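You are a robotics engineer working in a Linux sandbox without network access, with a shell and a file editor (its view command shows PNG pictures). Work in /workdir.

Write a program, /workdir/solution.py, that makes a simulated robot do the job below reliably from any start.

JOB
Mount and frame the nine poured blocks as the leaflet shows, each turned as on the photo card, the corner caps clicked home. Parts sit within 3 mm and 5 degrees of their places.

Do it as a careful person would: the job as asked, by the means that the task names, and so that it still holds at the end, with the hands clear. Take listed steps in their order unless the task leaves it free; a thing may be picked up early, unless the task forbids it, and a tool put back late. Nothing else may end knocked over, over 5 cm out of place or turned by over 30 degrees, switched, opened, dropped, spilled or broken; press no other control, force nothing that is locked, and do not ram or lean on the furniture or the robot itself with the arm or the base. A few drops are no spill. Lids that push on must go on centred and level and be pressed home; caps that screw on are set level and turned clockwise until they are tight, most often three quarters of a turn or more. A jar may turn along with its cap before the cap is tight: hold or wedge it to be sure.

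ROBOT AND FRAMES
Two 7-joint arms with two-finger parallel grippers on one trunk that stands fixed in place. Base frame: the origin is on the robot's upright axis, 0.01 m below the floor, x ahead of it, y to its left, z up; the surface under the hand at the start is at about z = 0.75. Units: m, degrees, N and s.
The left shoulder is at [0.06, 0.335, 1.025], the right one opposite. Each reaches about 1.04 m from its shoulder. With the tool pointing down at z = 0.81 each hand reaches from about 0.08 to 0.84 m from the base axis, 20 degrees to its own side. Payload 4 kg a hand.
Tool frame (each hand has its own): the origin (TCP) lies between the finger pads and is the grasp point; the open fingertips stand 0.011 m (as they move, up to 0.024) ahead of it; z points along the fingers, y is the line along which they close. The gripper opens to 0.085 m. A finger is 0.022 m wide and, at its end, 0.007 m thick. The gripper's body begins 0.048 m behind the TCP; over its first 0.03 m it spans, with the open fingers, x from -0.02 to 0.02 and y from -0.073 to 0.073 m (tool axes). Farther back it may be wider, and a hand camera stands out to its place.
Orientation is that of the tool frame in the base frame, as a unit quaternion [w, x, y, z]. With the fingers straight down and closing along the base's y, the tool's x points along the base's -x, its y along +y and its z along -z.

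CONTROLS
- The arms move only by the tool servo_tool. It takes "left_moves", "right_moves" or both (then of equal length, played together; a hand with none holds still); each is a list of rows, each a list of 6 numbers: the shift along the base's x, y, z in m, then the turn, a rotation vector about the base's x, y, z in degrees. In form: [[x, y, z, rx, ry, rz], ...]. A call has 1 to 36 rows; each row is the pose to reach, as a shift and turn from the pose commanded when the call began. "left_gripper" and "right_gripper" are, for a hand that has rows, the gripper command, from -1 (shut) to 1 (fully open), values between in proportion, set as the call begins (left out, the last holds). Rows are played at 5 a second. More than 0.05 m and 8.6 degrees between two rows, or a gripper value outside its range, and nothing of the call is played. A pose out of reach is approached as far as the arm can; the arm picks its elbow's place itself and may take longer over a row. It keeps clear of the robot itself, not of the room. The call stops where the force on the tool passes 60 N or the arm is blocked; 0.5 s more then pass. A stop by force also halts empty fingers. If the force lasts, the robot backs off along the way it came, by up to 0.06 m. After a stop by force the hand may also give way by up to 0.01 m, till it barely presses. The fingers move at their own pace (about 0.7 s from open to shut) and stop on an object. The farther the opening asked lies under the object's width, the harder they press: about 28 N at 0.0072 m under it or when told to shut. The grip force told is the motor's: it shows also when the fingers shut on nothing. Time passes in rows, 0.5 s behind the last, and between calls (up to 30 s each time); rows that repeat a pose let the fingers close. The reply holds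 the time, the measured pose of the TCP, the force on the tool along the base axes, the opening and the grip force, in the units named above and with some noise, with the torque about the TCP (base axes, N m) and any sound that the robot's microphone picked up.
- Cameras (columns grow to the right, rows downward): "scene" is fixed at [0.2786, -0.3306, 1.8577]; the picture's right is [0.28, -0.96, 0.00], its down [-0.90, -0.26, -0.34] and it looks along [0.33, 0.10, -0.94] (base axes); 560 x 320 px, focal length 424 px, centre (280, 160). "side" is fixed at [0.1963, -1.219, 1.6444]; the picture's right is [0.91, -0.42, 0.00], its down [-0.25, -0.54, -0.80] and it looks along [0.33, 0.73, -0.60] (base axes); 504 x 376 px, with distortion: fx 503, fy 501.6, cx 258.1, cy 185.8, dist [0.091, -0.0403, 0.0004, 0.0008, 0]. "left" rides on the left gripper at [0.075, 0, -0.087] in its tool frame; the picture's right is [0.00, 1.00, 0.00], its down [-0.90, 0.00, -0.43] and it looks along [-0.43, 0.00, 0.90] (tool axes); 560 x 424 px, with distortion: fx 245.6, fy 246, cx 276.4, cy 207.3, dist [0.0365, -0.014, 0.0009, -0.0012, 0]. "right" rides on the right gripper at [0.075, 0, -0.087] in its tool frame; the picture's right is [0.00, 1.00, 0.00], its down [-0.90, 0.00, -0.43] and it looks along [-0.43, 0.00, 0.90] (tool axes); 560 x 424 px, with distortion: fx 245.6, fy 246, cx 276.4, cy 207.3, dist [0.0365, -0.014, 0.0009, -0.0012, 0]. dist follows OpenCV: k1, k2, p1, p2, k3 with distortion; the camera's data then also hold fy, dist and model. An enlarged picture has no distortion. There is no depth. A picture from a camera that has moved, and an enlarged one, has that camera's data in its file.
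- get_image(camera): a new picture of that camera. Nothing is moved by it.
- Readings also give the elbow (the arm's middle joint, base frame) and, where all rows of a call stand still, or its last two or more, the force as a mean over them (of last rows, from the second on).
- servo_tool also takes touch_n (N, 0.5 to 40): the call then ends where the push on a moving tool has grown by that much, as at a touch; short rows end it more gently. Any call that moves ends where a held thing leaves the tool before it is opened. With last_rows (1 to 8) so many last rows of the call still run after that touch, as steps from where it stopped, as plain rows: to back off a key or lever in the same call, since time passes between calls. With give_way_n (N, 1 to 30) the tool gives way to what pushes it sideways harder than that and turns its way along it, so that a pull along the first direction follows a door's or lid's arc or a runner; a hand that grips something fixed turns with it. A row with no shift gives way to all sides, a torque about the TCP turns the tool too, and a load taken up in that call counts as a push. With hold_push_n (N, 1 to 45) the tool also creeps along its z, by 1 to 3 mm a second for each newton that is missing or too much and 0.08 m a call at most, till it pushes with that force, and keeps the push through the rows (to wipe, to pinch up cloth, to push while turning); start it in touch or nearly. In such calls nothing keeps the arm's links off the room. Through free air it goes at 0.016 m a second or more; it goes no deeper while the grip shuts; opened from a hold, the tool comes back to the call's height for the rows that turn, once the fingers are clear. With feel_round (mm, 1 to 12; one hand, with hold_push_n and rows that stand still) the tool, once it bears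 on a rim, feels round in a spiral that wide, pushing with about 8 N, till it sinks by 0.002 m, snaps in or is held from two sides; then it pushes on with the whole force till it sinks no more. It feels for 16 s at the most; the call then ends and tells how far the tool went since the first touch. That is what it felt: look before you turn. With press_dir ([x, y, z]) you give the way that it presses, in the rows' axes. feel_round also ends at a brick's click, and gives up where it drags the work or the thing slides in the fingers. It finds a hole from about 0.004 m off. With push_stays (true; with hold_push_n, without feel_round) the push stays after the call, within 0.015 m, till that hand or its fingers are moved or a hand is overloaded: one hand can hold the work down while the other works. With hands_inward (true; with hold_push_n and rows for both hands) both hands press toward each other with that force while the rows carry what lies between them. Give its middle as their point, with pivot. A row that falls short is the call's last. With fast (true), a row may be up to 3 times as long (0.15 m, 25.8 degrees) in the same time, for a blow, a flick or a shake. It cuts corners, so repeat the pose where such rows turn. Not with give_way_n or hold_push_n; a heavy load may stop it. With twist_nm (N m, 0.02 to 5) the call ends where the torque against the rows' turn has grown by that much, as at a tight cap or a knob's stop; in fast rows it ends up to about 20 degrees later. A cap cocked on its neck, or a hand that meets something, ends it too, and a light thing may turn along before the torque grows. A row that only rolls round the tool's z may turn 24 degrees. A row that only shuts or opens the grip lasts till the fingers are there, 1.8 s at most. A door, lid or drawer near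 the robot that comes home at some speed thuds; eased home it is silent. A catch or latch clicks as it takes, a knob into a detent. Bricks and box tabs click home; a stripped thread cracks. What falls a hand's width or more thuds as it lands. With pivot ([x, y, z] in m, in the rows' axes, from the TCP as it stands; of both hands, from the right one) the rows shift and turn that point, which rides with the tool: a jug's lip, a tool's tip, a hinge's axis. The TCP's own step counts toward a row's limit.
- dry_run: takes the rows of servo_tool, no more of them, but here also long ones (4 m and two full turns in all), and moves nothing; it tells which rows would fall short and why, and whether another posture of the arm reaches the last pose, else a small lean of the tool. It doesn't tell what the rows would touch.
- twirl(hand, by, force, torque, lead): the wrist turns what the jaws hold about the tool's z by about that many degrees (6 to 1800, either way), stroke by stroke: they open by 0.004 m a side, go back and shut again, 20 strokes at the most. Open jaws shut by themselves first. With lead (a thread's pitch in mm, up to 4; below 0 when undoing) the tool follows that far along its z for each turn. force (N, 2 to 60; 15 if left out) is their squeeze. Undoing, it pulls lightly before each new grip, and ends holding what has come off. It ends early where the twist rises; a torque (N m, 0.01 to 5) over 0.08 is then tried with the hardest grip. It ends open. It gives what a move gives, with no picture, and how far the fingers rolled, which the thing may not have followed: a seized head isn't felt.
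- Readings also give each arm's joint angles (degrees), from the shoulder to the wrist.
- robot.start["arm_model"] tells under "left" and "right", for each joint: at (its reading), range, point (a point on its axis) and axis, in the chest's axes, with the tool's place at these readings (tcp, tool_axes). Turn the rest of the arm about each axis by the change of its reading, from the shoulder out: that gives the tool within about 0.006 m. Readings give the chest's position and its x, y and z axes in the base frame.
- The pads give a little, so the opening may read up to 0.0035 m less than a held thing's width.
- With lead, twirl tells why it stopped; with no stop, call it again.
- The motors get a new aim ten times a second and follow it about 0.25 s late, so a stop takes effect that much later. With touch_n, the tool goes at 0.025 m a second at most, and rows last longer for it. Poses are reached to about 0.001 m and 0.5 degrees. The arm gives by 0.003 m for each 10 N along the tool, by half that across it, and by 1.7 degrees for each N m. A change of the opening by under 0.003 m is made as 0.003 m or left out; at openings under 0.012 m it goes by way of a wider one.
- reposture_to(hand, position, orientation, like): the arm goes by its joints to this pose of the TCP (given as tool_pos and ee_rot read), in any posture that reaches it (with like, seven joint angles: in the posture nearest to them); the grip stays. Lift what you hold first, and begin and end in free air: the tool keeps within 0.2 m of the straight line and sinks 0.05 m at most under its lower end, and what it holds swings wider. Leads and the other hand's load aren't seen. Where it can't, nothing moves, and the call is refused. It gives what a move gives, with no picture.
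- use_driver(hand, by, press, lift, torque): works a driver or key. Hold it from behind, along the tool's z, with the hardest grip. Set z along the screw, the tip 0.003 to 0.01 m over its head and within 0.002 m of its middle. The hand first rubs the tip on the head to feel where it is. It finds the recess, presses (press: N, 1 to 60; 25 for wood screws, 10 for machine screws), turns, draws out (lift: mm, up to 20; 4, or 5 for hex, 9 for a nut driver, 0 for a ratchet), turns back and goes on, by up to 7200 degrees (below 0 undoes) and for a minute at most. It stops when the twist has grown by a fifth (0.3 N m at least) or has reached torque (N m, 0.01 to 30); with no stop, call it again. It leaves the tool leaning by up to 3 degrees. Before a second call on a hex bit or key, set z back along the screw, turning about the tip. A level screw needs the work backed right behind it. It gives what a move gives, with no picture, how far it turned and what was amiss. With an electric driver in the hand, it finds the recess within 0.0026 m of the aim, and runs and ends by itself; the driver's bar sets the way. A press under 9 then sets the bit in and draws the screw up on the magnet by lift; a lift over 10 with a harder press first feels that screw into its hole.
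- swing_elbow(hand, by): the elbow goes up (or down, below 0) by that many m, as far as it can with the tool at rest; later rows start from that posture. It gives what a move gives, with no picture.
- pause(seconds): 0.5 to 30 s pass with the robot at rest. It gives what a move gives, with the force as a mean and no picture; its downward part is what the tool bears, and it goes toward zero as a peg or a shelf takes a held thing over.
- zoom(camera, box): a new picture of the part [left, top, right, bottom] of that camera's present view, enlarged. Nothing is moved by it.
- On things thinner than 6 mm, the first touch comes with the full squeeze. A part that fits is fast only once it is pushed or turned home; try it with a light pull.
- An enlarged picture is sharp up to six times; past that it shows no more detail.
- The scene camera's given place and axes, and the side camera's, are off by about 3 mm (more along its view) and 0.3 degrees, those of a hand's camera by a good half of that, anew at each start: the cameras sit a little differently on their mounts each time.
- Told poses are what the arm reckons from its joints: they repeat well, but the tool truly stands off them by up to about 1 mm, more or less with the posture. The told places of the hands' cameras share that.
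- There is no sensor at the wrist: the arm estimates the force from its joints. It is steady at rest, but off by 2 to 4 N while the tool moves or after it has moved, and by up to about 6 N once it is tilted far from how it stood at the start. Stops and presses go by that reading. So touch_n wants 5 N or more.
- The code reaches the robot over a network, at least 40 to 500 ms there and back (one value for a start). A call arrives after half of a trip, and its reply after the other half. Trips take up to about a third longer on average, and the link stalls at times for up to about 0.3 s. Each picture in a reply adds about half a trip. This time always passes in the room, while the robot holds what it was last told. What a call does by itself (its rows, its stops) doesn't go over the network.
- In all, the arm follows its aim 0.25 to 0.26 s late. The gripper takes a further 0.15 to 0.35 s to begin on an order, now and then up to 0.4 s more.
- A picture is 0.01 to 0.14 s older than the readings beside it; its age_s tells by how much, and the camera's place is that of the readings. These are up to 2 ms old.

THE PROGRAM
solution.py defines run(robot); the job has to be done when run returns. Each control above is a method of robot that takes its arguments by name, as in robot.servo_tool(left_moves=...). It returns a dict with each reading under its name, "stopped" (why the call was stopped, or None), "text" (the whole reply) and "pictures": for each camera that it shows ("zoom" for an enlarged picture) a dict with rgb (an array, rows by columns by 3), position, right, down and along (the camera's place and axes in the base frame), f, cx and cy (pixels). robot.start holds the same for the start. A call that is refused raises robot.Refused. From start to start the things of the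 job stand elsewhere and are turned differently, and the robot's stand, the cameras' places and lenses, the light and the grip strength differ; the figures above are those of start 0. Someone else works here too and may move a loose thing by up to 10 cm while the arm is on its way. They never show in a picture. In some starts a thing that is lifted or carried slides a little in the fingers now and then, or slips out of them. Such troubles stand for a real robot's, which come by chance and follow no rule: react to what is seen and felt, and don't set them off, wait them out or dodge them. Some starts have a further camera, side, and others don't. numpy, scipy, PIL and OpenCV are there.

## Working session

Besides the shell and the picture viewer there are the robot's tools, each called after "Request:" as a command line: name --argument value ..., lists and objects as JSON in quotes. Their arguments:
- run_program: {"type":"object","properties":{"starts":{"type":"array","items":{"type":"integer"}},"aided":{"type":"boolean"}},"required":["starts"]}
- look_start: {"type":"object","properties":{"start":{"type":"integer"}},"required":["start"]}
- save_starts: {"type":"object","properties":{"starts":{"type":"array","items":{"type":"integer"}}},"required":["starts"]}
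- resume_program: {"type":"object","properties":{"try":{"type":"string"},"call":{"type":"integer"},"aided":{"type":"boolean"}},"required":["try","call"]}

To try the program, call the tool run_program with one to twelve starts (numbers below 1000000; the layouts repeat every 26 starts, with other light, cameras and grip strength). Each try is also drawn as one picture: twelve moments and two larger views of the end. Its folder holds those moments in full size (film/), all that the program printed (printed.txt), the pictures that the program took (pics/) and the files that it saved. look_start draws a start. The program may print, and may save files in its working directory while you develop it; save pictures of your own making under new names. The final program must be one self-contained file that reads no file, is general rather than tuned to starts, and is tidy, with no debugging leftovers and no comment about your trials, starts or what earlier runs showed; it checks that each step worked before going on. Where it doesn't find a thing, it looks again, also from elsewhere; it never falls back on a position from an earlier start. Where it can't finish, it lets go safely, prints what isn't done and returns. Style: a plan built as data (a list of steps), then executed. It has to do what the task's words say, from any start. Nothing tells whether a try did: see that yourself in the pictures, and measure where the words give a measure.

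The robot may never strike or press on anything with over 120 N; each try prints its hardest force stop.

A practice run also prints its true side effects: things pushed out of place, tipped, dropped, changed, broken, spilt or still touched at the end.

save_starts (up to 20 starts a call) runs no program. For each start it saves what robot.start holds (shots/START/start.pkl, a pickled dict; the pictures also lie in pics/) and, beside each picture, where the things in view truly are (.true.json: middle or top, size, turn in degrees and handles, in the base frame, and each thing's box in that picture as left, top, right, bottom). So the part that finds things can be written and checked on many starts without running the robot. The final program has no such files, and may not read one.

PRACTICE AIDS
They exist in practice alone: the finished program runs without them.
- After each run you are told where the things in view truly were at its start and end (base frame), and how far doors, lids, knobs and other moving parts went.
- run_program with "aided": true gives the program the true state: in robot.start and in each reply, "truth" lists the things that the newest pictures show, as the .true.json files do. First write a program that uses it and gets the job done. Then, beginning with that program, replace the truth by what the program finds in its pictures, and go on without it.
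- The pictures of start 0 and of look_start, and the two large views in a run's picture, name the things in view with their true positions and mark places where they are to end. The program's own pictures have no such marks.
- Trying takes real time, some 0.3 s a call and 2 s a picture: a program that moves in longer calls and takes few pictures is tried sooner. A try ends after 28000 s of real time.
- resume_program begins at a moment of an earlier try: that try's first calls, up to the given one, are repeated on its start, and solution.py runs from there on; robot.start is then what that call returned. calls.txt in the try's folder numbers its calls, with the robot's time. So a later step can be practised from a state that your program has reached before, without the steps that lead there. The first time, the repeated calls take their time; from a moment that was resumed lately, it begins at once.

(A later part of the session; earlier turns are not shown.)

```bash
cd /workdir && cat src/p4_plan.py; cat src/p7_run.py
```

```text
# ---------------------------------------------------------------- room to move

@dataclass(eq=False)
class Part:
    kind: str
    pose: np.ndarray
    tile: int = None
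    quality: float = 0.0        # how well it was seen; zero if it has gone astray
    flat: bool = True           # whether it lies flat on the table
    turned: int = 0             # by how many quarter turns it is overturned
    seat: np.ndarray = None     # its pose on the board, once it is mounted
    fast: bool = False          # whether it has clicked home

    @property
    def width(self):
        return SIZE[self.kind][2 if "rail" in self.kind and self.turned == 1 else 1]

    def corners(self, margin=0.0, pose=None):
        half = SIZE[self.kind] / 2
        return apply(self.pose if pose is None else pose, CORNERS * (half + margin) + UP * half)

    def covers(self, points, margin):
        """Whether any of the points lies within the part's outline, seen from above."""
        return (abs(apply(inverse(self.pose), points)[..., :2]) < SIZE[self.kind][:2] / 2 + margin).all(-1).any()

    def boxes(self, margin=0.0):
        return [(self.pose @ pose, half + margin) for pose, half in solids(self.kind)]


def underside(size, margin=0.0, spacing=0.005):
    xs, ys = (np.linspace(-half, half, int(2 * half / spacing) + 2) for half in size[:2] / 2 + margin)
    return grid(xs, ys).reshape(-1, 3)


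def hand_points(opening):
    """Points all over the outside of the gripper, its camera and the wrist, in the tool frame."""
    def slab(xs, ys, zs):
        return np.array(list(itertools.product(xs, ys, zs)))
    y, z = opening / 2, fingertip(opening)
    half = [slab(np.linspace(-0.011, 0.011, 5), (y, y + 0.007 + 0.22 * back), [z - back])
            for back in (0, 0.005, 0.01, 0.016, 0.024, 0.034)]
    half += [slab((-0.0135, 0, 0.0135), (y, y + 0.012, y + 0.025), [z - 0.04]),
             slab((-0.02, 0.02), (y, y + 0.018, y + 0.035), [z - 0.05]),
             slab((-0.02, 0.02), (0.03, 0.073), (-0.065, -0.1)),
             slab((-0.045, 0.045), (0, 0.04), (-0.08, -0.14, -0.22)),
             slab((0.06, 0.1), (0, 0.025), (-0.08, -0.12))]
    return np.vstack(half + [points * [1, -1, 1] for points in half])


class Terrain:
    """Heights above the table, on a grid."""

    CELL, ORIGIN, SHAPE = 0.001, np.array([0.1, -0.95]), (1150, 1900)

    def __init__(self, heights):
        self.heights = heights

    @classmethod
    def from_views(cls, views, table, loose, back):
        """What is neither bare table nor in a loose outline; beyond the pose back it rises like a leaning card."""
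        coarse = 4
        points = grid(*(cls.ORIGIN[k] + np.arange(coarse / 2, cls.SHAPE[k], coarse) * cls.CELL for k in (0, 1)), table)
        bare = np.zeros(points.shape[:2], np.uint8)
        for view in views:
            colours, seen = view.sample(points)
            bare |= ndimage.binary_opening(seen & looks_bare(*np.moveaxis(tones(colours) - table_tone(view), -1, 0)))
        for corners in loose:
            cv2.fillConvexPoly(bare, cv2.convexHull(cls.cells(corners)[:, ::-1] // coarse), 1)
        labels, _ = ndimage.label(bare)
        taken = ndimage.binary_opening(labels != np.bincount(labels[labels > 0]).argmax(), np.ones((6, 6)))
        labels, _ = ndimage.label(taken & (apply(inverse(back), points)[..., 0] > 0))
        standing = np.isin(labels, labels[-1][labels[-1] > 0])
        depth = np.zeros(bare.shape, np.float32)
        for row in range(1, len(depth)):
            depth[row] = (depth[row - 1] + coarse * cls.CELL) * standing[row]
        heights = np.maximum(0.03 * taken, ndimage.maximum_filter(np.minimum(2 * depth + 0.02 * standing, 0.32), 5))
        return cls(cv2.resize(np.float32(heights), cls.SHAPE[::-1], interpolation=cv2.INTER_NEAREST))

    @classmethod
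    def cells(cls, points):
        return np.clip(np.round((points[..., :2] - cls.ORIGIN) / cls.CELL), 0, np.array(cls.SHAPE) - 1).astype(np.int32)

    def with_boxes(self, boxes, table):
        heights = np.zeros_like(self.heights)
        for corners in sorted((apply(pose, CORNERS * half) for pose, half in boxes), key=lambda c: c[:, 2].max()):
            cv2.fillConvexPoly(heights, cv2.convexHull(self.cells(corners)[:, ::-1]), corners[:, 2].max() - table)
        return Terrain(np.maximum(heights, self.heights))

    def widened(self, margin):
        width = 2 * round(margin / self.CELL) + 1
        shape = cv2.MORPH_ELLIPSE if width < 20 else cv2.MORPH_RECT
        return Terrain(cv2.dilate(self.heights, cv2.getStructuringElement(shape, (width, width))))

    def under(self, points):
        cells = self.cells(points)
        return self.heights[cells[..., 0], cells[..., 1]]

    def clearance(self, poses, points, table):
        """For each pose, the least height of its points over whatever stands on the table."""
        world = points @ np.swapaxes(poses[..., :3, :3], -1, -2) + poses[..., None, :3, 3]
        below = self.under(world)
        return np.where(below > 0, world[..., 2] - table - below, 1.0).min(-1)


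# ---------------------------------------------------------------- grasps

LEANS = range(-20, 50, 5)
TURNS = {"block": 90, "long rail": 180, "short rail": 180, "cap": 15}
FINGER_GAP = {"block": 0.0055, "long rail": 0.0025, "short rail": 0.0025, "cap": 0.002}


def finger_pose(point, yaw, lean, opening):
    """The tool pose that puts the middle of the fingertips' lowest edge at point."""
    turn = tool_pose([0, 0, 0], yaw, lean)
    return shifted(turn, point - apply(turn, [-0.011 if lean >= 0 else 0.011, 0, fingertip(opening)]))


def drawn_back(pose):
    """A tool pose, moved back so that the fingers don't hide what is below it."""
    ahead = frame(yaw=yaw_of(pose))[:3, 0]
    return shifted(pose, -ahead * (0.03 + 0.05 * pose[:3, 2] @ ahead))


def poking_poses(point):
    """Tool poses, turned and leaning every way, that set the shut fingertips on point."""
    return np.array([finger_pose(point, yaw, lean, 0.0) @ frame([-0.001 if lean else -0.011, 0, 0])
                     for yaw in range(0, 360, 15) for lean in range(0, 55, 5)])


def grasp_pose(kind, turn, lean):
    """The tool's pose in the part's frame, with the pads' patch of contact centred on the part."""
    length, width, height = SIZE[kind]
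    pose = finger_pose(UP * FINGER_GAP[kind], 0, lean, width)
    pad = apply(pose, grid(np.linspace(-0.011, 0.011, 23), fingertip(width) - np.linspace(0, 0.03, 31))[..., [0, 2, 1]])
    along = -pad[pad[..., 2] < (CAP_RIM if kind == "cap" else height), 0].mean()
    if "rail" in kind:      # forward of its middle, so that the camera sees the hole at its end
        camera = pose @ CAMERA_MOUNT
        limit = camera[:3, :3] @ [0, -0.75, 1]
        along = max(along, length / 2 - camera[0, 3] + (camera[2, 3] - height) * limit[0] / limit[2] - 0.004)
    return frame(yaw=turn) @ shifted(pose, [along, 0, 0])


GRASPS = {kind: np.array([grasp_pose(kind, turn, lean) for turn in range(0, 360, step) for lean in LEANS])
          for kind, step in TURNS.items()}


def strain(hand, poses, spare=0.002):
    """How awkward tool poses are for an arm; infinite where they are out of its reach."""
    lean = np.degrees(np.arccos(np.clip(-poses[..., 2, 2], -1, 1)))
    bend, twist = wrist_angles(hand, poses)
    cost = ((lean / 35) ** 2 + (twist / 135) ** 4 + (np.maximum(stretch(hand, poses) - 0.67, 0) / 0.05) ** 2
            + (np.maximum(30 - bend, 0) / 15) ** 2)
    return np.where(reachable(hand, poses, spare), cost, np.inf)


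def strains(kind, poses, spare=0.002):
    """The strain of each grasp on a part at each of the poses: (poses, hands, grasps)."""
    tools = np.asarray(poses)[:, None] @ GRASPS[kind]
    return np.stack([strain(hand, tools, spare) for hand in HANDS], axis=1)


def seatings(kind, seat):
    """The poses on the board that count as this seat."""
    return [seat @ frame(yaw=turn) for turn in range(0, 360, 360 if kind == "block" else TURNS[kind])]


@dataclass
class Transfer:
    hand: str
    grasp: np.ndarray
    opening: float
    seat: np.ndarray = None     # where it goes on the board, or else
    stop: np.ndarray = None     # where it is set down to be taken anew


# ---------------------------------------------------------------- the plan

@dataclass
class Step:
    name: str
    action: str
    hand: str = None
    kind: str = None
    tile: int = None
    seat: np.ndarray = None     # in the board's frame
    tries: int = 4


def make_plan():
    """The leaflet's steps: the blocks row by row, the long rails, the short rails, the caps."""
    def mount(name, kind, position, yaw=0, tile=None):
        return Step(name, "fit_cap" if kind == "cap" else "mount", kind=kind, tile=tile, seat=frame(position, yaw), tries=16)

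    rows, columns = ("top", "middle", "bottom"), ("left", "middle", "right")
    plan = [Step("unfold the arms", "get_ready"), Step("find the board, the card and the parts", "look_round")]
    plan += [Step(f"calibrate the {hand} camera", "tune_camera", hand) for hand in HANDS[::-1]]
    plan += [Step("measure where the parts lie", "measure_parts"), Step("bring the board within reach", "draw_board_in")]
    plan += [mount(f"{rows[tile // 3]} {columns[tile % 3]} block", "block", pocket, tile=tile)
             for tile, pocket in enumerate(POCKETS)]
    plan += [mount(f"{columns[1 - side]} rail", "long rail", [0, side * PIN_Y, BOARD[2]]) for side in (1, -1)]
    plan += [mount(f"{rows[1 - end]} rail", "short rail", [end * PIN_X, 0, BOARD[2]], 90) for end in (1, -1)]
    plan += [mount(f"{rows[2 * (k // 2)]} {columns[2 * (k % 2)]} cap", "cap", pin + UP * (BOARD[2] + SIZE["long rail"][2]))
             for k, pin in enumerate(PINS)]
    return plan


def carry_out(job, step, refused):
    """Tries a step till it works; tells whether it did."""
    for _ in range(step.tries):
        try:
            job.let_go()
            print(step.name, job.rig.reply["time_s"])  #D
            getattr(job, step.action)(step)
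            return True
        except (Trouble, refused) as trouble:
            print(f"{step.name}: {trouble}")
    return False


def run(robot):
    job, plan = Job(robot), make_plan()
    while plan and carry_out(job, plan[0], robot.Refused):
        plan.pop(0)
    for action in (job.let_go, job.park):
        try:
            action()
        except (Trouble, robot.Refused) as trouble:
            print(f"while clearing the hands: {trouble}")
    print("Not done: " + "; ".join(step.name for step in plan) if plan else "The picture is mounted and framed.")
```

```bash
cd /workdir && cat src/p5_bench.py
```

```text
# ---------------------------------------------------------------- what is where

class Bench:
    """Knows the things on the table, looks for them, and moves the hands about above them."""

    def __init__(self, robot):
        self.rig = Rig(robot)
        self.table = NOMINAL_TABLE
        self.level = dict.fromkeys(HANDS, NOMINAL_TABLE)    # the table's height as each arm reckons it
        self.board = self.photo = self.tiles = None
        self.parts = []
        self.phantoms = []                                  # sightings that a close look didn't bear out
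        self.fixtures = Terrain(np.zeros(Terrain.SHAPE, np.float32))
        self.hand = HANDS[0]                                # the hand at work; the other one is parked
        self.held = self.in_hand = None

    # -- state

    def tool(self):
        return self.rig.pose(self.hand)

    def set_board(self, pose):
        self.board = frame(pose[:3, 3], yaw_of(pose))
        for part in self.parts:
            if part.seat is not None:
                part.pose = self.board @ part.seat

    def loose(self, kind=None, tile=None):
        return [part for part in self.parts
                if part.seat is None and part is not self.held and kind in (None, part.kind) and tile in (None, part.tile)]

    def mounted(self, seat):
        return next((part for part in self.parts if part.seat is not None and apart(part.seat, seat) < 0.001), None)

    def empty_pockets(self):
        return sorted(set(range(9)) - {part.tile for part in self.parts if part.seat is not None})

    def blockers(self, *but):
        if self.held is not None:
            self.held.pose = self.tool() @ self.in_hand
        return [box for part in self.parts if part not in but and part.quality for box in part.boxes(0.0012)]

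    def terrain(self, *but):
        boxes = [box for part in self.parts if part not in (*but, self.held) for box in part.boxes()]
        if self.board is not None:
            boxes.append((self.board @ frame(UP * BOARD / 2), BOARD / 2))
            boxes.append((self.board @ frame([BOARD[0] / 2 + 0.01, 0, 0.004]), np.array([0.014, 0.016, 0.004])))
            boxes += [(self.board @ frame(pin + UP * PIN_TOP / 2), np.array([PIN_RADIUS, PIN_RADIUS, PIN_TOP / 2]))
                      for pin in PINS]
        return self.fixtures.with_boxes(boxes, self.table)

    # -- getting about

    def travel(self, goal, opening=None):
        """Takes the hand to goal; an empty one first puts its arm's posture right if that has drifted."""
        if self.held is None and self.rig.wound_up(self.hand):
            with contextlib.suppress(Trouble):
                self.cross(tool_pose([0.46, 0.38 * SIDE[self.hand], 1.05], 0))
            if self.tool()[2, 3] < 1.0:
                self.rig.lift(self.hand, 0.12, 0.03)
            self.rig.unfold(self.hand)
        self.cross(goal, opening)

    def cross(self, goal, opening=None):
        """Up, across and down to goal, high enough for the hand and its load to clear everything."""
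        hand, start = self.hand, self.rig.aim[self.hand]
        points = hand_points(max(self.rig.opening(hand), opening or 0))
        if self.held is not None:
            points = np.vstack([points, apply(self.in_hand, underside(SIZE[self.held.kind]))])
        terrain = self.terrain().widened(0.008)
        lowest = self.table + 0.012 + max(pose[2, 3] - apply(pose, points)[:, 2].min() for pose in (start, goal))
        detour = self.round_the_board(start, goal) if self.held is not None and self.held.kind == "cap" else []
        ways = sorted(itertools.product(np.arange(0, 0.36, 0.006), (0, 0.06, 0.12, 0.2)), key=lambda w: w[0] + 0.7 * w[1])
        for rise, back in ways:
            ends = [at_height(pose, max(pose[2, 3], lowest + rise)) for pose in (start, goal)]
            via = [at_height(pose, lowest + rise) for pose in detour] or [shifted(p, [-back, 0, 0]) for p in ends if back]
            corners = [ends[0], *via, ends[1]]
            way = [within_reach(hand, pose) for pose in ends[:1] + between(hand, corners, 0.012, 2.5)]
            if terrain.clearance(np.array(way), points, self.table).min() > 0.009:
                break
        else:
            raise Trouble("there is no free way for the hand")
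        stopped = way[0][2, 3] - start[2, 3] > 0.002 and self.rig.move(hand, way[0], step=0.015)
        stopped = stopped or self.rig.glide(hand, *way[::3 if self.held is None else 2], way[-1], way[-1], goal,
                                            opening=opening, step=0.04 if self.held is None else 0.025)
        self.check_grip()
        if stopped:
            raise Trouble(f"the arm was stopped on its way: {stopped}")

    def round_the_board(self, start, goal):
        """Poses that lead past the board's front, so that a cap is never over the gaps between the blocks."""
        def cost(via):
            stations = [pose[:3, 3] for pose in (start, *via, goal)]
            return sum(np.linalg.norm(b - a) * (1 + 10 * self.over_board(np.linspace(a, b, 40), 0.01).mean())
                       for a, b in zip(stations, stations[1:]))

        corners = sorted(apply(self.board, CORNERS[::2] * (BOARD / 2 + 0.04)), key=lambda corner: corner[0])[:2]
        yaw, lean = tool_numbers(self.hand, goal)[3:5]
        choices = [[tool_pose([x, y, goal[2, 3]], yaw, lean + change) for change in sorted(range(-30, 31, 5), key=abs)]
                   for x, y, _ in corners]
        corners = [next((pose for pose in poses if reachable(self.hand, pose, 0.01)), poses[0]) for poses in choices]
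        return min((via for count in range(3) for via in itertools.permutations(corners, count)), key=cost)

    def check_grip(self):
        if self.held is not None and self.rig.opening(self.hand) < self.held.width - 0.006:
            self.held.pose = self.tool() @ self.in_hand
            self.held.quality, self.held = 0.0, None
            self.rig.rest(self.hand, 2, self.rig.opening(self.hand) + 0.004)
            raise Trouble("it slipped out of the fingers")

    def park(self):
        self.travel(tool_pose([0.33, 0.56 * SIDE[self.hand], 1.06], 20 * SIDE[self.hand]))

    def use(self, hand):
        if hand != self.hand:
            self.park()
            self.hand = hand

    def nearer_hand(self, point):
        """The hand at work, unless the other one is much better placed for point."""
        return min(HANDS, key=lambda hand: max(np.linalg.norm((point - SHOULDER[hand])[:2]), 0.78) - 0.02 * (hand == self.hand))

    def look_at(self, point, distance, turn=0.0, lean=25.0, opening=0.0):
        """Takes the camera to where it sees point, staying clear of whatever stands on the table."""
        pose = camera_pose(self.hand, point, bearing(self.hand, point) + turn, lean, distance)
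        terrain = self.terrain().widened(0.02)
        for _ in range(20):
            if terrain.clearance(pose, hand_points(FULL_OPENING), self.table) > 0.03:
                break
            pose = within_reach(self.hand, shifted(pose, [-0.02, 0, 0.005]))
        self.travel(pose, opening if self.held is None else None)

    # -- the board and the card

    def fit_board(self, views, pose, slack, reaches, by_rails=True):
        """Mounted rails hide the board's edges, but stand for them only within the play of their holes."""
        def shape_of(rail):
            return Shape(lambda eye: placed(rail.seat, part_outline(rail.kind, apply(inverse(rail.seat), eye))),
                         any_change, self.blockers(rail))

        shapes = [Shape(lambda eye: board_outline(eye, self.empty_pockets()), dark_to_light, self.blockers())]
        shapes += [shape_of(part) for part in self.parts if by_rails and part.seat is not None and "rail" in part.kind]
        return fit_shapes(views, pose, shapes, slack, reaches)

    def find_board(self):
        """Finds the board from high up, then from straight above, and tells its hanger's side."""
        places = [np.array([x, y, self.table]) for x, y in ((0.62, -0.08), (0.62, 0.15), (0.5, -0.3), (0.45, 0.0))]
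        for place in ([] if self.board is None else [self.board[:3, 3]]) + places:
            self.look_at(place, 0.43, -bearing(self.hand, place) / 2)
            score, rough = spot_board(self.rig.view(self.hand), self.table, self.empty_pockets())
            if score < 0.3:
                continue
            self.look_at(rough[:3, 3], 0.38, -bearing(self.hand, rough[:3, 3]) - 80 * SIDE[self.hand], 20)
            view, options = self.rig.view(self.hand), []
            rough = spot_board(view, self.table, self.empty_pockets())[1]
            for turn in (0, 90, 180, 270):
                self.set_board(rough @ frame(yaw=turn))
                fit = self.fit_board([view], self.board, [0.01, 0.01, 0.015, 0.2, 0.2, 3], (0.008, 0.006, 0.004, 0.002))
                hanger = hanger_evidence(view, fit.pose) or 0.0
                if fit.good(0.6, 60) and hanger > 0.1:
                    options.append((fit.share + hanger, turn, fit.pose))
            if options:
                return self.set_board(max(options)[2])
        raise Trouble("the backing board isn't to be seen")

    def board_has_moved(self):
        before = self.board
        self.find_board()
        moved = np.linalg.norm(apply(before, PINS) - apply(at_height(self.board, before[2, 3]), PINS), axis=1).max() > 0.004
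        if not moved:
            self.set_board(before)
        return moved

    def find_card(self):
        """Reads the photo card's tiles, each from a picture that doesn't overexpose it."""
        readings = []
        places = [("right", -0.3), ("right", -0.45), ("right", -0.1), ("left", 0.15), ("left", 0.4)]
        for (hand, y), (x, z, lean) in itertools.product(places, [(0.6, 1.12, 48), (0.64, 1.16, 54)]):
            self.use(hand)
            self.travel(within_reach(hand, tool_pose([x, self.board[1, 3] + y, z], 0, lean)), FULL_OPENING)
            view = self.rig.view(hand)
            photo = locate_photo(view)
            if photo is None:
                continue
            for view in (self.rig.view(hand, apply(photo, CORNERS * [0.14, 0.14, 0])), view):
                tiles = read_photo(view, photo)
                if tiles is not None:
                    readings.append(tiles)
                    self.photo, self.tiles = photo, [min(versions, key=overexposure) for versions in zip(*readings)]
            if readings and not any(map(overexposure, self.tiles)):
                break
        if not readings:
            raise Trouble("the photo card isn't to be seen")

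    def calibrate_hand(self, hand):
        """Feels the board's height and learns from several views of it how the hand's camera sits."""
        self.use(hand)
        spots = apply(self.board, [[x, y, BOARD[2]] for x in (-0.106, 0.106) for y in (-0.04, 0.04)])
        poses = np.array([finger_pose(spot, yaw_of(self.board) + turn, lean, 0.0)
                          for spot in spots for turn in (90, -90) for lean in LEANS])
        pose = poses[strain(hand, poses).argmin()]
        self.travel(shifted(pose, UP * 0.03), 0.0)
        self.rig.lower(hand, 0.018, 8, 0.005)
        if not self.rig.lower(hand, 0.026, 6):
            raise Trouble("the board can't be felt")
        self.rig.rest(hand)
        tips = apply(self.tool(), [[x, 0, fingertip(0.0)] for x in (-0.011, 0.011)])
        board = at_height(self.board, tips[:, 2].min() - BOARD[2])
        if abs(board[2, 3] - self.board[2, 3]) > 0.01:
            raise Trouble("the board isn't as high as it looks")
        views, fits = [], []
        for turn, lean, distance in ((-75, 20, 0.22), (0, 0, 0.19), (0, 22, 0.32), (75, 15, 0.21), (90, 38, 0.23)):
            self.look_at(board[:3, 3], distance, turn, lean)
            view = self.rig.view(hand)
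            fit = self.fit_board([view], board, [0.01] * 3 + [2] * 3, (0.007, 0.004, 0.002, 0.001))
            if fit.good(0.7, 100):
                views.append(view)
                fits.append(fit)
        if len(views) < 4:
            raise Trouble("the board isn't where it was")
        self.rig.correction[hand], board = calibrate(views, fits, board)
        for view in views:
            view.correct(self.rig.correction[hand])
            if apart(self.fit_board([view], board, LYING, (0.007, 0.002)).pose, board) > 0.0012:
                raise Trouble("the views of the board don't agree")
        self.table = self.level[hand] = board[2, 3]
        self.set_board(board)

    # -- the loose parts

    def recognise(self, views, kinds, near=None, rise=None):
        """The loose parts of these kinds that the views agree on: flat on the table, or else askew about rise above it."""
        area = {} if near is None else {"centre": near, "radius": 0.26 if rise is None or "block" not in kinds else 0.12}
        floor, slack, found = self.level[self.hand] + (rise or 0), LYING if rise is None else TUMBLED, []
        tiles = {number: self.tiles[number] for number in self.empty_pockets() if "block" in kinds}
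        for view in views if tiles else ():
            for tile, pose in spot_blocks(Overhead([view], floor + SIZE["block"][2], **area), tiles):
                pose, likeness = match_block(view, pose, tiles[tile], slack)
                fit = fit_part(views, "block", pose, slack, (0.003, 0.002, 0.001)) if likeness > 0.6 else Fit(pose)
                if likeness * fit.share > 0.42:
                    found.append(Part("block", fit.pose, tile, likeness * fit.share))
        overhead, rails = Overhead(views, floor + 0.0065, **area), [kind for kind in kinds if "rail" in kind]
        for _, pose in spot_rails(overhead)[:12] if rails else ():
            quality, kind, turned, pose = identify_rail(views, rails, at_height(pose, floor), slack)
            if quality > (0.6 if rise is None else 0.4):
                found.append(Part(kind, pose, None, quality, turned=turned))
        for score, pose in spot_caps(overhead, rise is None)[:12] if "cap" in kinds else ():
            fit = fit_part(views, "cap", at_height(pose, floor), slack, (0.004, 0.002))
            foreign = (self.fixtures.under(ring(fit.pose[:3, 3], 0.02)[:, :3]) > 0).mean()
            if score > 0.3 and fit.good(0.6) and foreign < 0.4:
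                found.append(Part("cap", fit.pose, None, min(2 * score, 0.8) * fit.share * (1 - foreign / 2)))
        for part in found:
            part.flat = rise is None
            part.quality *= 0.6 + 0.4 * unit(views[0].eye - part.pose[:3, 3])[2]
        return [part for part in found if self.plausible(part, views[0].eye)]

    def plausible(self, part, eye):
        """Whether a sighting is neither a mounted part, nor a picture on the card, nor known to be false."""
        point = part.pose[:3, 3]
        mounted = any(other.seat is not None and other.kind.split()[-1] in part.kind and other.covers(point, -0.002)
                      and abs(other.pose[2, 3] - point[2]) < 0.008 for other in self.parts)
        doubts = sum((kind, flat) == (part.kind, part.flat) and apart(pose, part.pose) < 0.015 for kind, flat, pose in self.phantoms)
        in_board = part.flat and self.over_board(apply(part.pose, underside(SIZE[part.kind], -0.002))).any()
        on_card = hidden(eye, point[None], [(self.photo, np.array([0.17, 0.14, 0.002]))])[0]
        return not (mounted or doubts > 1 or in_board or on_card)

    def over_board(self, points, margin=0.0):
        return (abs(apply(inverse(self.board), points)[..., :2]) < BOARD[:2] / 2 + margin).all(-1)

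    def take_stock(self, sightings):
        """Updates the list of loose parts; fresh sightings go before what was known."""
        def support(part):
            agreeing = sum(other.kind == part.kind and apart(other.pose, part.pose) < 0.007 for other in sightings)
            return part.quality * min(agreeing, 3) ** 0.5

        known = self.loose()
        kept = [part for part in self.parts if part not in known]
        fresh = []
        for part in sorted(sightings, key=support, reverse=True) + sorted(known, key=lambda part: -part.quality):
            alike = [other for other in kept + fresh if (other.kind, other.tile) == (part.kind, part.tile)]
            if len(alike) < COUNT[part.kind] and not any(other.covers(part.pose[:3, 3], 0.005) for other in fresh):
                fresh.append(part)
        self.parts = kept + fresh

    def survey(self, shift=0.0):
        """Looks over the whole table with both hands."""
        views, sightings = [], []
        for hand in sorted(HANDS, key=lambda hand: hand != self.hand):
            self.use(hand)
            for x, y, lean in ((0.62, 0.43, 32), (0.62, 0.13, 32), (0.45, 0.13, 22), (0.45, 0.43, 22)):
                self.travel(within_reach(hand, tool_pose([x - shift, (y - shift) * SIDE[hand], 1.03], 0, lean)), 0.0)
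                views.append(self.rig.view(hand))
                sightings += self.recognise(views[-1:], SIZE)
        self.take_stock(sightings)
        outlines = [part.corners(0.012) for part in self.parts if part.kind != "cap"]
        outlines.append(apply(self.board, CORNERS * (BOARD / 2 + 0.02)))
        back = frame(self.photo[:3, 3], wrap(yaw_of(self.board), 90)) @ frame([-0.2, 0, 0])
        self.fixtures = Terrain.from_views(views, self.table, outlines, back)

    def close_views(self, part, pose):
        """An enlarged picture of a part; of a rail, one of either end of what is in view of it."""
        length, _, height = SIZE[part.kind]
        spine = grid(np.linspace(0.012 - length / 2, length / 2 - 0.012, 40), [0.0], height)[:, 0]
        spine = spine[self.rig.outlook(self.hand).shows(apply(pose, spine))]
        if "rail" not in part.kind or len(spine) < 2:
            return [self.rig.view(self.hand, part.corners(0.01, pose))]
        return [self.rig.view(self.hand, apply(pose, end + CORNERS * [0.016, 0.014, 0.002])) for end in spine[[0, -1]]]

    def measure(self, part, pose, tight, wide, views=None):
        """A close fit of a part: within the tight slack of its expected pose, unless a wide one fits much better."""
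        def fit(start, slack, reaches):
            return fit_part(views, part.kind, start, slack, reaches, blockers, part.turned)

        views = views or self.close_views(part, pose)
        blockers = self.blockers(part) + [(self.board @ frame(UP * BOARD / 2), BOARD / 2 - 0.001)]
        close = max((fit(pose, tight, reaches) for reaches in ((0.0012, 0.0008), (0.003, 0.0015, 0.0008))),
                    key=lambda option: option.share)
        if close.share > 0.9:
            return close
        spread = np.r_[wide[:3], np.radians(wide[3:])]
        starts = [pose @ from_twist(sign * row) for row in np.diag(spread)[np.array(wide) > [0.002] * 3 + [2] * 3]
                  for sign in (-1, 1)] + [pose, shifted(pose, -2 * UP * wide[2])]
        if part.kind == "block":
            tile = self.tiles[part.tile]
            starts.append(match_block(views[0], pose, tile, wide)[0])
        best = max((fit(start, wide, (0.003, 0.002, 0.0012, 0.0008)) for start in starts),
                   key=lambda option: option.share * min(option.count, 15 + close.count))
        print("      measure", [(round(f.share, 2), f.count, (to_twist(inverse(pose) @ f.pose) * 1000).round(1).tolist()) for f in (close, best)])  #D
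        if best.share <= close.share + 0.08:
            return close
        if part.kind == "block":
            return max(best, close, key=lambda option: option.share + 2 * match_block(views[0], option.pose, tile)[1])
        return best

    def missing(self, kind, tile):
        """How many parts of a kind are neither mounted nor known to lie somewhere."""
        return COUNT[kind] - sum(bool(part.quality) for part in self.parts if (part.kind, part.tile) == (kind, tile))

    def seek(self, lost):
        """Looks round the place where a part was last, from several sides unless it lies flat."""
        lost.quality = 0.0
        point, missing, views = at_height(lost.pose, self.table)[:3, 3], self.missing(lost.kind, lost.tile), []
        self.use(self.nearer_hand(point))
        for spot in apply(frame(point, bearing(self.hand, point)), [[0, 0, 0], [0, 0.11, 0], [-0.08, 0, 0], [0, -0.11, 0]]):
            self.look_at(spot, 0.27)
            views.append(self.rig.view(self.hand))
            self.take_stock(self.recognise(views[-1:], SIZE, point))
            if self.missing(lost.kind, lost.tile) < missing:
                return
        sightings = [part for rise in np.arange(0, 0.04, 0.008) for part in self.recognise(views, [lost.kind], point, rise)
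                     if part.tile == lost.tile and all(apart(part.pose, other.pose) > 0.01 for other in self.loose() if other.quality)]
        print("   askew", [(round(p.quality, 2), p.turned, (p.pose[:3, 3] - UP * self.table).round(3).tolist(), round(tilt_of(p.pose))) for p in sorted(sightings, key=lambda p: -p.quality)[:3]])  #D
        self.parts = [part for part in self.parts if part is not lost] + sorted(sightings, key=lambda part: part.quality)[-1:]

    def find(self, kind, tile):
        """The loose parts of a kind, after looking for whatever has gone astray."""
        for lost in self.loose():
            if lost in self.parts and not lost.quality:
                self.seek(lost)
        for shift in (0.05, -0.05):
            if not self.loose(kind, tile):
                self.survey(shift)
            if not self.loose(kind, tile):
                self.seek(Part(kind, shifted(self.board, [0, shift, 0]), tile))
        if not self.loose(kind, tile):
            self.phantoms = []
            raise Trouble("it isn't to be seen")
        return self.loose(kind, tile)
```

```bash
cd /workdir && sed -n 1,300p src/p6_job.py
```

```text
# ---------------------------------------------------------------- handling

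ENTRY = {"block": POCKET_DEPTH, "long rail": PIN_TOP - BOARD[2], "short rail": PIN_TOP - BOARD[2] - 0.007,
         "cap": PIN_TOP - BOARD[2] - 0.014}     # how far above its seat a part begins to engage
SEATED = {"block": 0.0014, "long rail": 0.0022, "short rail": 0.0013, "cap": 0.0045}   # a cap before its press
HOVER = {"block": 0.042, "long rail": 0.052, "short rail": 0.052, "cap": 0.052}    # over the table


class Job(Bench):
    """The actions that the plan's steps name."""

    # -- choosing how

    def grasp_costs(self, part, poses, gaps=(0.016, 0.01, 0.005)):
        """The cost of each grasp (poses, hands, grasps), and the widest opening that has room (poses, grasps)."""
        terrain = self.terrain(part)
        tight, roomy = terrain.widened(0.001), terrain.widened(0.004)
        tools = np.asarray(poses)[:, None] @ GRASPS[part.kind]
        penalty, widest = np.full(tools.shape[:2], np.inf), np.zeros(tools.shape[:2])
        for rank, opening in enumerate(SIZE[part.kind][1] + np.array(gaps)):
            points = hand_points(opening)
            cost = np.where(tight.clearance(tools, points, self.table) < 0.0003, np.inf,
                            0.3 * rank + 1.0 * (roomy.clearance(tools, points, self.table) < 0.0003))
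            widest[cost < penalty] = opening
            penalty = np.minimum(penalty, cost)
        return strains(part.kind, poses) + penalty[:, None], widest

    def stops(self, part, reserved=(), room=0.028):
        """Poses on free stretches of the table, outside the reserved boxes, where a part may be set down."""
        taken = self.terrain(part).with_boxes(reserved, self.table).widened(room)
        tall = Terrain(np.float32(self.fixtures.heights > 0.04)).widened(0.12)
        yaws = range(0, TURNS[part.kind], 15)
        spots = grid(np.arange(0.3, 0.8, 0.025), np.arange(-0.6, 0.6, 0.025), self.table).reshape(-1, 3)
        poses = np.array([frame(spot, yaw) for spot in spots for yaw in yaws])
        footprint = underside(SIZE[part.kind], spacing=0.03)
        return poses[(taken.clearance(poses, footprint, self.table) > 0) & (tall.clearance(poses, footprint, self.table) > 0)]

    def route(self, part, seat):
        """(cost, first transfer) of the easiest way to bring a part to its seat, with up to two stops."""
        seats = seatings(part.kind, seat)
        (first,), (openings,) = self.grasp_costs(part, [part.pose])
        last, _ = self.grasp_costs(part, [at_height(self.board, self.table) @ s for s in seats], [0.005])
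        total, stops = first + last, []
        if total.min() > 4:
            stops = self.stops(part)
        if len(stops):
            midway = strains(part.kind, stops, 0.012)
            detour = sum(np.linalg.norm((stops - end)[:, :2, 3], axis=1) for end in (part.pose, self.board @ seat))
            onward = np.full(len(stops), np.inf)
            for _ in range(2):
                finish = np.minimum(last.min(0), (midway + onward[:, None, None]).min(0))
                onward = (midway + finish).min((1, 2)) + 3 + 2 * detour
            total = np.concatenate([total, first + midway + onward[:, None, None]])
        total[:, 1 - HANDS.index(self.hand)] += 0.1
        end, hand, grasp = np.unravel_index(total.argmin(), total.shape)
        target = {"seat": seats[end]} if end < len(seats) else {"stop": stops[end - len(seats)]}
        return total.min(), Transfer(HANDS[hand], GRASPS[part.kind][grasp], openings[grasp], **target)

    # -- taking and leaving

    def doubt(self, part, reason):
        part.quality = 0.0
        self.phantoms.append((part.kind, part.flat, part.pose))
        raise Trouble(reason)

    def confirm(self, part):
        """Measures a lying part from where the hand is; it must lie where and as it was thought to."""
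        views = self.close_views(part, part.pose)
        slack = np.multiply(LYING if part.flat else TUMBLED, [0.5, 0.5, 0.5, 0.7, 0.7, 0.3])
        turned, fit = part.turned, self.measure(part, part.pose, STILL if part.flat else slack, slack, views)
        for other, yaw in ATTITUDES[part.kind] if fit.share < 0.85 else ():
            trial = fit_part(views, part.kind, part.pose @ frame(yaw=yaw), np.r_[slack[:5], 15], (0.004, 0.002, 0.001),
                             self.blockers(part), other)
            if trial.share > fit.share + 0.1 * (other != turned):
                turned, fit = other, trial
        if part.kind == "cap" and turned != 1:
            turned = 2 * shows_hole(views[0], fit.pose)
        print("   confirm", turned, round(fit.share, 2), fit.count, (to_twist(inverse(part.pose) @ fit.pose) * 1000).round(1))  #D
        if not fit.good(0.6):
            self.doubt(part, "it isn't where it was")
        changed = turned != part.turned or abs(wrap(yaw_of(fit.pose) - yaw_of(part.pose))) > 15
        part.pose, part.turned = fit.pose, turned
        if changed:
            raise Trouble("it lies another way round")

    def pick(self, part, transfer):
        self.use(transfer.hand)
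        hand, width = self.hand, part.width
        if part.flat:
            part.pose = at_height(part.pose, self.level[hand])
        self.travel(shifted(part.pose @ transfer.grasp, UP * 0.045), transfer.opening)
        self.confirm(part)
        target = part.pose @ transfer.grasp
        self.rig.move(hand, shifted(target, UP * 0.022), step=0.01)
        self.rig.move(hand, shifted(target, UP * 0.003), target, step=0.004, rest=2, touch_n=8)
        if self.tool()[2, 3] - target[2, 3] > 0.002:
            self.doubt(part, "the fingers met something")
        self.rig.rest(hand, 7, width - 0.009)
        if not -0.005 < self.rig.opening(hand) - width < 0.002:
            self.doubt(part, "the fingers didn't close on it")
        error = inverse(self.tool()) @ target
        self.held, self.phantoms = part, [phantom for phantom in self.phantoms if apart(phantom[2], part.pose) > 0.03]
        self.in_hand = from_twist(to_twist(error) * [1, 0, 1, 0, 1, 0]) @ inverse(transfer.grasp)
        print("   grip", self.rig.opening(hand), self.rig.reply[hand + "_grip_force"], (to_twist(error) * 1000).round(1))  #D

    def measure_held(self):
        """Measures how the part sits in the fingers; tells how far that is from what was assumed."""
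        part, assumed = self.held, self.tool() @ self.in_hand
        closing = abs(self.in_hand[1, :3]) > 0.4
        fit = self.measure(part, assumed, [0.001, 0.001, 0.0003, 0.3, 0.3, 0.5],
                           np.r_[0.0015, 0.0015, 0.004, np.where(closing, 4, 1)])
        print("   held", round(fit.share, 2), fit.count, (to_twist(inverse(assumed) @ fit.pose) * 1000).round(1))  #D
        if not fit.good(0.5, 12):
            raise Trouble("it can't be made out in the fingers")
        self.in_hand = inverse(self.tool()) @ fit.pose
        return np.linalg.norm(part.corners(pose=fit.pose) - part.corners(pose=assumed), axis=1).max()

    def release(self):
        part, hand = self.held, self.hand
        part.pose, self.held = self.tool() @ self.in_hand, None
        self.rig.play(hand, [at_height(self.rig.aim[hand], self.tool()[2, 3])] * 6, part.width + 0.005)
        self.rig.lift(hand, 0.04)

    def set_down(self, pose, reserved=()):
        """Sets the held part down on the table, elsewhere if it meets something there."""
        part, pose = self.held, at_height(pose, self.level[self.hand])
        self.travel(shifted(pose @ inverse(self.in_hand), UP * 0.024))
        try:
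            self.measure_held()
        except Trouble:
            part.quality = 0.0
        if not self.rig.move(self.hand, shifted(pose @ inverse(self.in_hand), UP * 0.008), step=0.004, touch_n=10):
            self.rig.lower(self.hand, 0.015, 6)
        self.check_grip()
        if self.height_over(pose) > 0.006 and len(reserved) < 20:
            return self.let_go([*reserved, (shifted(pose, UP * 0.01), SIZE[part.kind] / 2 + [0.03, 0.03, 0])])
        self.release()
        part.pose, part.flat = frame(np.r_[part.pose[:2, 3], pose[2, 3]], yaw_of(part.pose)), True
        return None

    def let_go(self, reserved=(), near=None):
        """Leaves the hand empty and above the things; its load goes onto the nearest free stretch of table."""
        if self.held is not None:
            stops = self.stops(self.held, reserved)
            stops = np.concatenate([stops @ frame(yaw=turn) for turn in range(0, 360, max(TURNS[self.held.kind], 45))])
            tools = stops @ inverse(self.in_hand)
            ways = tools - (self.tool() if near is None else near)
            cost = strain(self.hand, tools) + 8 * np.linalg.norm(ways[:, :2, 3], axis=1)
            if np.isfinite(cost).any():
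                return self.set_down(stops[cost.argmin()], reserved)
            self.rig.lower(self.hand, self.tool()[2, 3] - self.table, 6, 0.003)
            self.held.quality = 0.0
            self.release()
        elif self.tool()[2, 3] < self.table + 0.06:
            self.rig.rest(self.hand, 5, self.rig.opening(self.hand) + 0.006)
            self.rig.lift(self.hand, 0.05)

    def turn_cap(self, cap):
        """Takes an overturned cap, swings it by most of a quarter turn and lets it settle on the table."""
        (cost,), (openings,) = self.grasp_costs(cap, [cap.pose])
        turns, leans = np.array(list(itertools.product(range(0, 360, TURNS["cap"]), LEANS))).T
        wanted = leans + (np.where(turns == 0, 60, -60) if cap.turned == 1 else np.where(leans < 15, 77, -77))
        ends = np.clip(wanted, -32, 62)
        cost = cost + np.where((turns % 180 == 0) | (cap.turned == 2), (ends / 35) ** 2 + abs(wanted - ends) / 4, np.inf)
        if not np.isfinite(cost.min()):
            return self.drag(cap)
        hand, grasp = np.unravel_index(cost.argmin(), cost.shape)
        poses = (self.stops(cap, room=0.05)[:, None] @ [finger_pose(UP * 0.006, yaw, ends[grasp], SIZE["cap"][1])
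                                                        for yaw in range(0, 360, 20)]).reshape(-1, 4, 4)
        cost = strain(HANDS[hand], poses, 0.01) + 12 * np.linalg.norm((poses - cap.pose)[:, :2, 3], axis=1)
        cost[self.terrain(cap).widened(0.015).clearance(poses, hand_points(0.03), self.table) < 0.015] = np.inf
        cost[self.fixtures.widened(0.03).clearance(poses, hand_points(0.03), self.table) < 0.1] = np.inf
        if not np.isfinite(cost).any():
            raise Trouble("there is no room to turn it")
        print("   turn", cap.turned, HANDS[hand], leans[grasp], np.isfinite(cost).sum(), tool_numbers(HANDS[hand], poses[cost.argmin()]).round(3))  #D
        self.pick(cap, Transfer(HANDS[hand], GRASPS["cap"][grasp], openings[grasp]))
        self.travel(shifted(poses[cost.argmin()], UP * 0.008))
        self.rig.lower(self.hand, 0.018, 6)
        cap.quality = 0.0
        return self.release()

    def roll_rail(self, rail):
        """Rolls an overturned rail a quarter turn back by passing it between the hands, which lean apart."""
        (picking,), (openings,) = self.grasp_costs(rail, [rail.pose])
        if not np.isfinite(picking.min()):
            return self.drag(rail)
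        before, after = (attitude(rail.kind, rail.turned - 0.5) @ inverse(attitude(rail.kind, rail.turned - k))
                         for k in (0, 1))
        behind = np.array([frame(yaw=turn) @ finger_pose([-0.05, 0, FINGER_GAP[rail.kind]], 0, lean, rail.width)
                           for turn in (0, 180) for lean in LEANS])
        spots = grid(np.arange(0.5, 0.77, 0.03), np.arange(-0.12, 0.13, 0.03), self.table).reshape(-1, 3)
        places = np.array([frame(spot + UP * z, yaw) for spot in spots for z in (0.03, 0.06, 0.1, 0.15) for yaw in (0, 180)])
        terrain = self.terrain(rail).widened(0.02)

        def effort(hand, grasps):
            poses = places[:, None] @ grasps
            fine = (poses[..., 1, 2] * SIDE[hand] < 0) & (terrain.clearance(poses, hand_points(0.04), self.table) > 0.008)
            return np.where(fine, strain(hand, poses, 0.01) + strain(hand, poses @ frame(-UP * 0.07)), np.inf)

        giving = np.array([effort(hand, before @ GRASPS[rail.kind]) for hand in HANDS]) + picking[:, None]
        taking = np.array([effort(hand, after @ behind) for hand in HANDS[::-1]])
        room = terrain.clearance(places, underside(SIZE[rail.kind], spacing=0.02), self.table)
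        cost = giving.min(2) + taking.min(2) + np.where(room > 0.01, 60 * places[:, 2, 3] + 3 * (room < 1), np.inf)
        if not np.isfinite(cost.min()):
            return self.clear_away([rail], near=frame([0.55, 0, 0]))
        giver, place = np.unravel_index(cost.argmin(), cost.shape)
        choice = giving[giver, place].argmin()
        print("   roll", HANDS[giver], np.isfinite(cost).sum(), places[place, :3, 3], choice, taking[giver, place].argmin())  #D
        self.pick(rail, Transfer(HANDS[giver], GRASPS[rail.kind][choice], openings[choice]))
        self.travel(places[place] @ before @ GRASPS[rail.kind][choice])
        self.measure_held()
        self.hand_over(self.tool() @ self.in_hand @ inverse(before) @ after, behind[taking[giver, place].argmin()])
        return self.let_go()

    def hand_over(self, pose, grasp):
        """The other hand takes the held rail, which it sees at pose, by its other two faces."""
        rail, giver, taker = self.held, self.hand, HANDS[1 - HANDS.index(self.hand)]
        target, width = pose @ grasp, sum(SIZE[rail.kind][1:]) - rail.width
        approach, taken = target @ frame(-UP * 0.07), False
        if not self.rig.move(taker, within_reach(taker, shifted(approach, UP * 0.16)), approach, opening=0.036):
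            self.rig.move(taker, target, step=0.005, rest=2, touch_n=10)
            self.rig.rest(taker, 7, width - 0.009)
            taken = self.rig.opening(taker) > width - 0.005
        self.held, self.hand = None, giver if taken else taker
        away = self.rig.aim[self.hand] @ frame(-UP * 0.07)
        above = within_reach(self.hand, shifted(away, [0, 0.05 * SIDE[self.hand], 0.16]))
        for _ in range(3):
            with contextlib.suppress(Trouble):
                if not (self.rig.rest(self.hand, 6, 0.036) or self.rig.move(self.hand, away, above, step=0.02)):
                    self.park()
                    break
        self.held, self.hand = rail, taker if taken else giver
        if taken:
            self.in_hand, rail.turned = inverse(grasp), rail.turned - 1
        self.check_grip()

    # -- fitting

    def sight_board(self, near, strict=True):
        """Measures the board from where the hand is, most closely round a point of it; tells whether it is there."""
        before = self.board
        views = [self.rig.view(self.hand), self.rig.view(self.hand, apply(before, near + CORNERS * [0.03, 0.03, 0.01]))]
        fit = self.fit_board(views, before, [0.004, 0.004, 0.0002, 0.02, 0.02, 2], (0.005, 0.003, 0.0015, 0.0008))
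        self.set_board(fit.pose)
        exact = self.fit_board(views, self.board, [0.0006, 0.0006, 0.0003, 0.02, 0.02, 0.2], (0.001, 0.0006), False)
        pins = [Shape(lambda eye, pin=pin: pin_outline(eye, pin), dark_to_light, self.blockers())
                for pin in PINS if strict and np.linalg.norm((pin - near)[:2]) < 0.015]
        there = fit.good(0.45, 30) and (not pins or fit_shapes(views[1:], exact.pose, pins, FIXED, (0.0008,)).good(0.5, 4))
        print("   board", there, round(fit.share, 2), fit.count, (to_twist(inverse(before) @ exact.pose) * 1000).round(1))  #D
        self.set_board(exact.pose if there else before)
        return there or not strict

    def standoff(self, target, seat):
        """A pose beside target from which the camera sees the seat past the fingers and their load."""
        hand, kind = self.hand, self.held.kind
        outward = unit(self.board[:3, :2] @ seat[:2, 3])
        if kind == "block":
            return drawn_back(target)
        if kind == "cap":
            outlook, pin = self.rig.outlook(hand), apply(self.board @ seat, CORNERS * 0.005 + UP * 0.004)
            poses = [shifted(target, radius * apply(frame(yaw=turn), outward))
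                     for turn in sorted(range(-180, 180, 15), key=abs) for radius in (0.035, 0.05, 0.065)]
            poses.sort(key=lambda pose: not outlook.shows(apply(outlook.tool @ inverse(pose), pin)).all())
        else:
            poses = [shifted(target, outward * way) for way in (0.026, -0.026)]
        return next((pose for pose in poses if reachable(hand, pose, -0.006)), poses[0])

    def hover(self, seat):
        """Holds the part beside its seat, where the camera sees both, and measures them."""
        (length, width, _), strict = SIZE[self.held.kind], True
        for _ in range(4):
            self.set_board(at_height(self.board, self.level[self.hand]))
            target = shifted(self.board @ seat @ inverse(self.in_hand), UP * (HOVER[self.held.kind] - seat[2, 3]))
            self.travel(within_reach(self.hand, self.standoff(target, seat)))
            focus = (self.board @ seat)[:3, 3] + frame(yaw=yaw_of(target))[:3, 0] * (length - width) / 2
            if self.sight_board(apply(inverse(self.board), focus), strict):
                return self.measure_held()
            strict = self.board_has_moved()
        raise Trouble("the board can't be made out")

    def align(self, goal, height):
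        """Holds the part at that height straight over its goal; tells whether it got there untouched."""
        part, limit = self.held, 0.0009 if "rail" in self.held.kind else 0.0006
        for _ in range(4):
            stopped = self.rig.glide(self.hand, shifted(goal, UP * height) @ inverse(self.in_hand), step=0.005, touch_n=8)
            self.check_grip()
            error = (part.corners(pose=self.tool() @ self.in_hand) - part.corners(pose=goal))[::2, :2]
            print("      align", (error.mean(0) * 1000).round(2), round(abs(error).max() * 1000, 2), stopped)  #D
            if stopped or np.linalg.norm(error, axis=1).max() < limit:
                break
        return not stopped and abs(error).max() < 0.002

    def engage(self, goal):
        """Lines the held part up over its goal, and a rail on its pins; tells whether that worked."""
        rail = "rail" in self.held.kind
        for _ in range(3):
            if not self.align(goal, ENTRY[self.held.kind] + (0.004 if rail else 0.0025)):
                return False
            if self.measure_held() < (0.002 if rail else 0.0008):
                break
```

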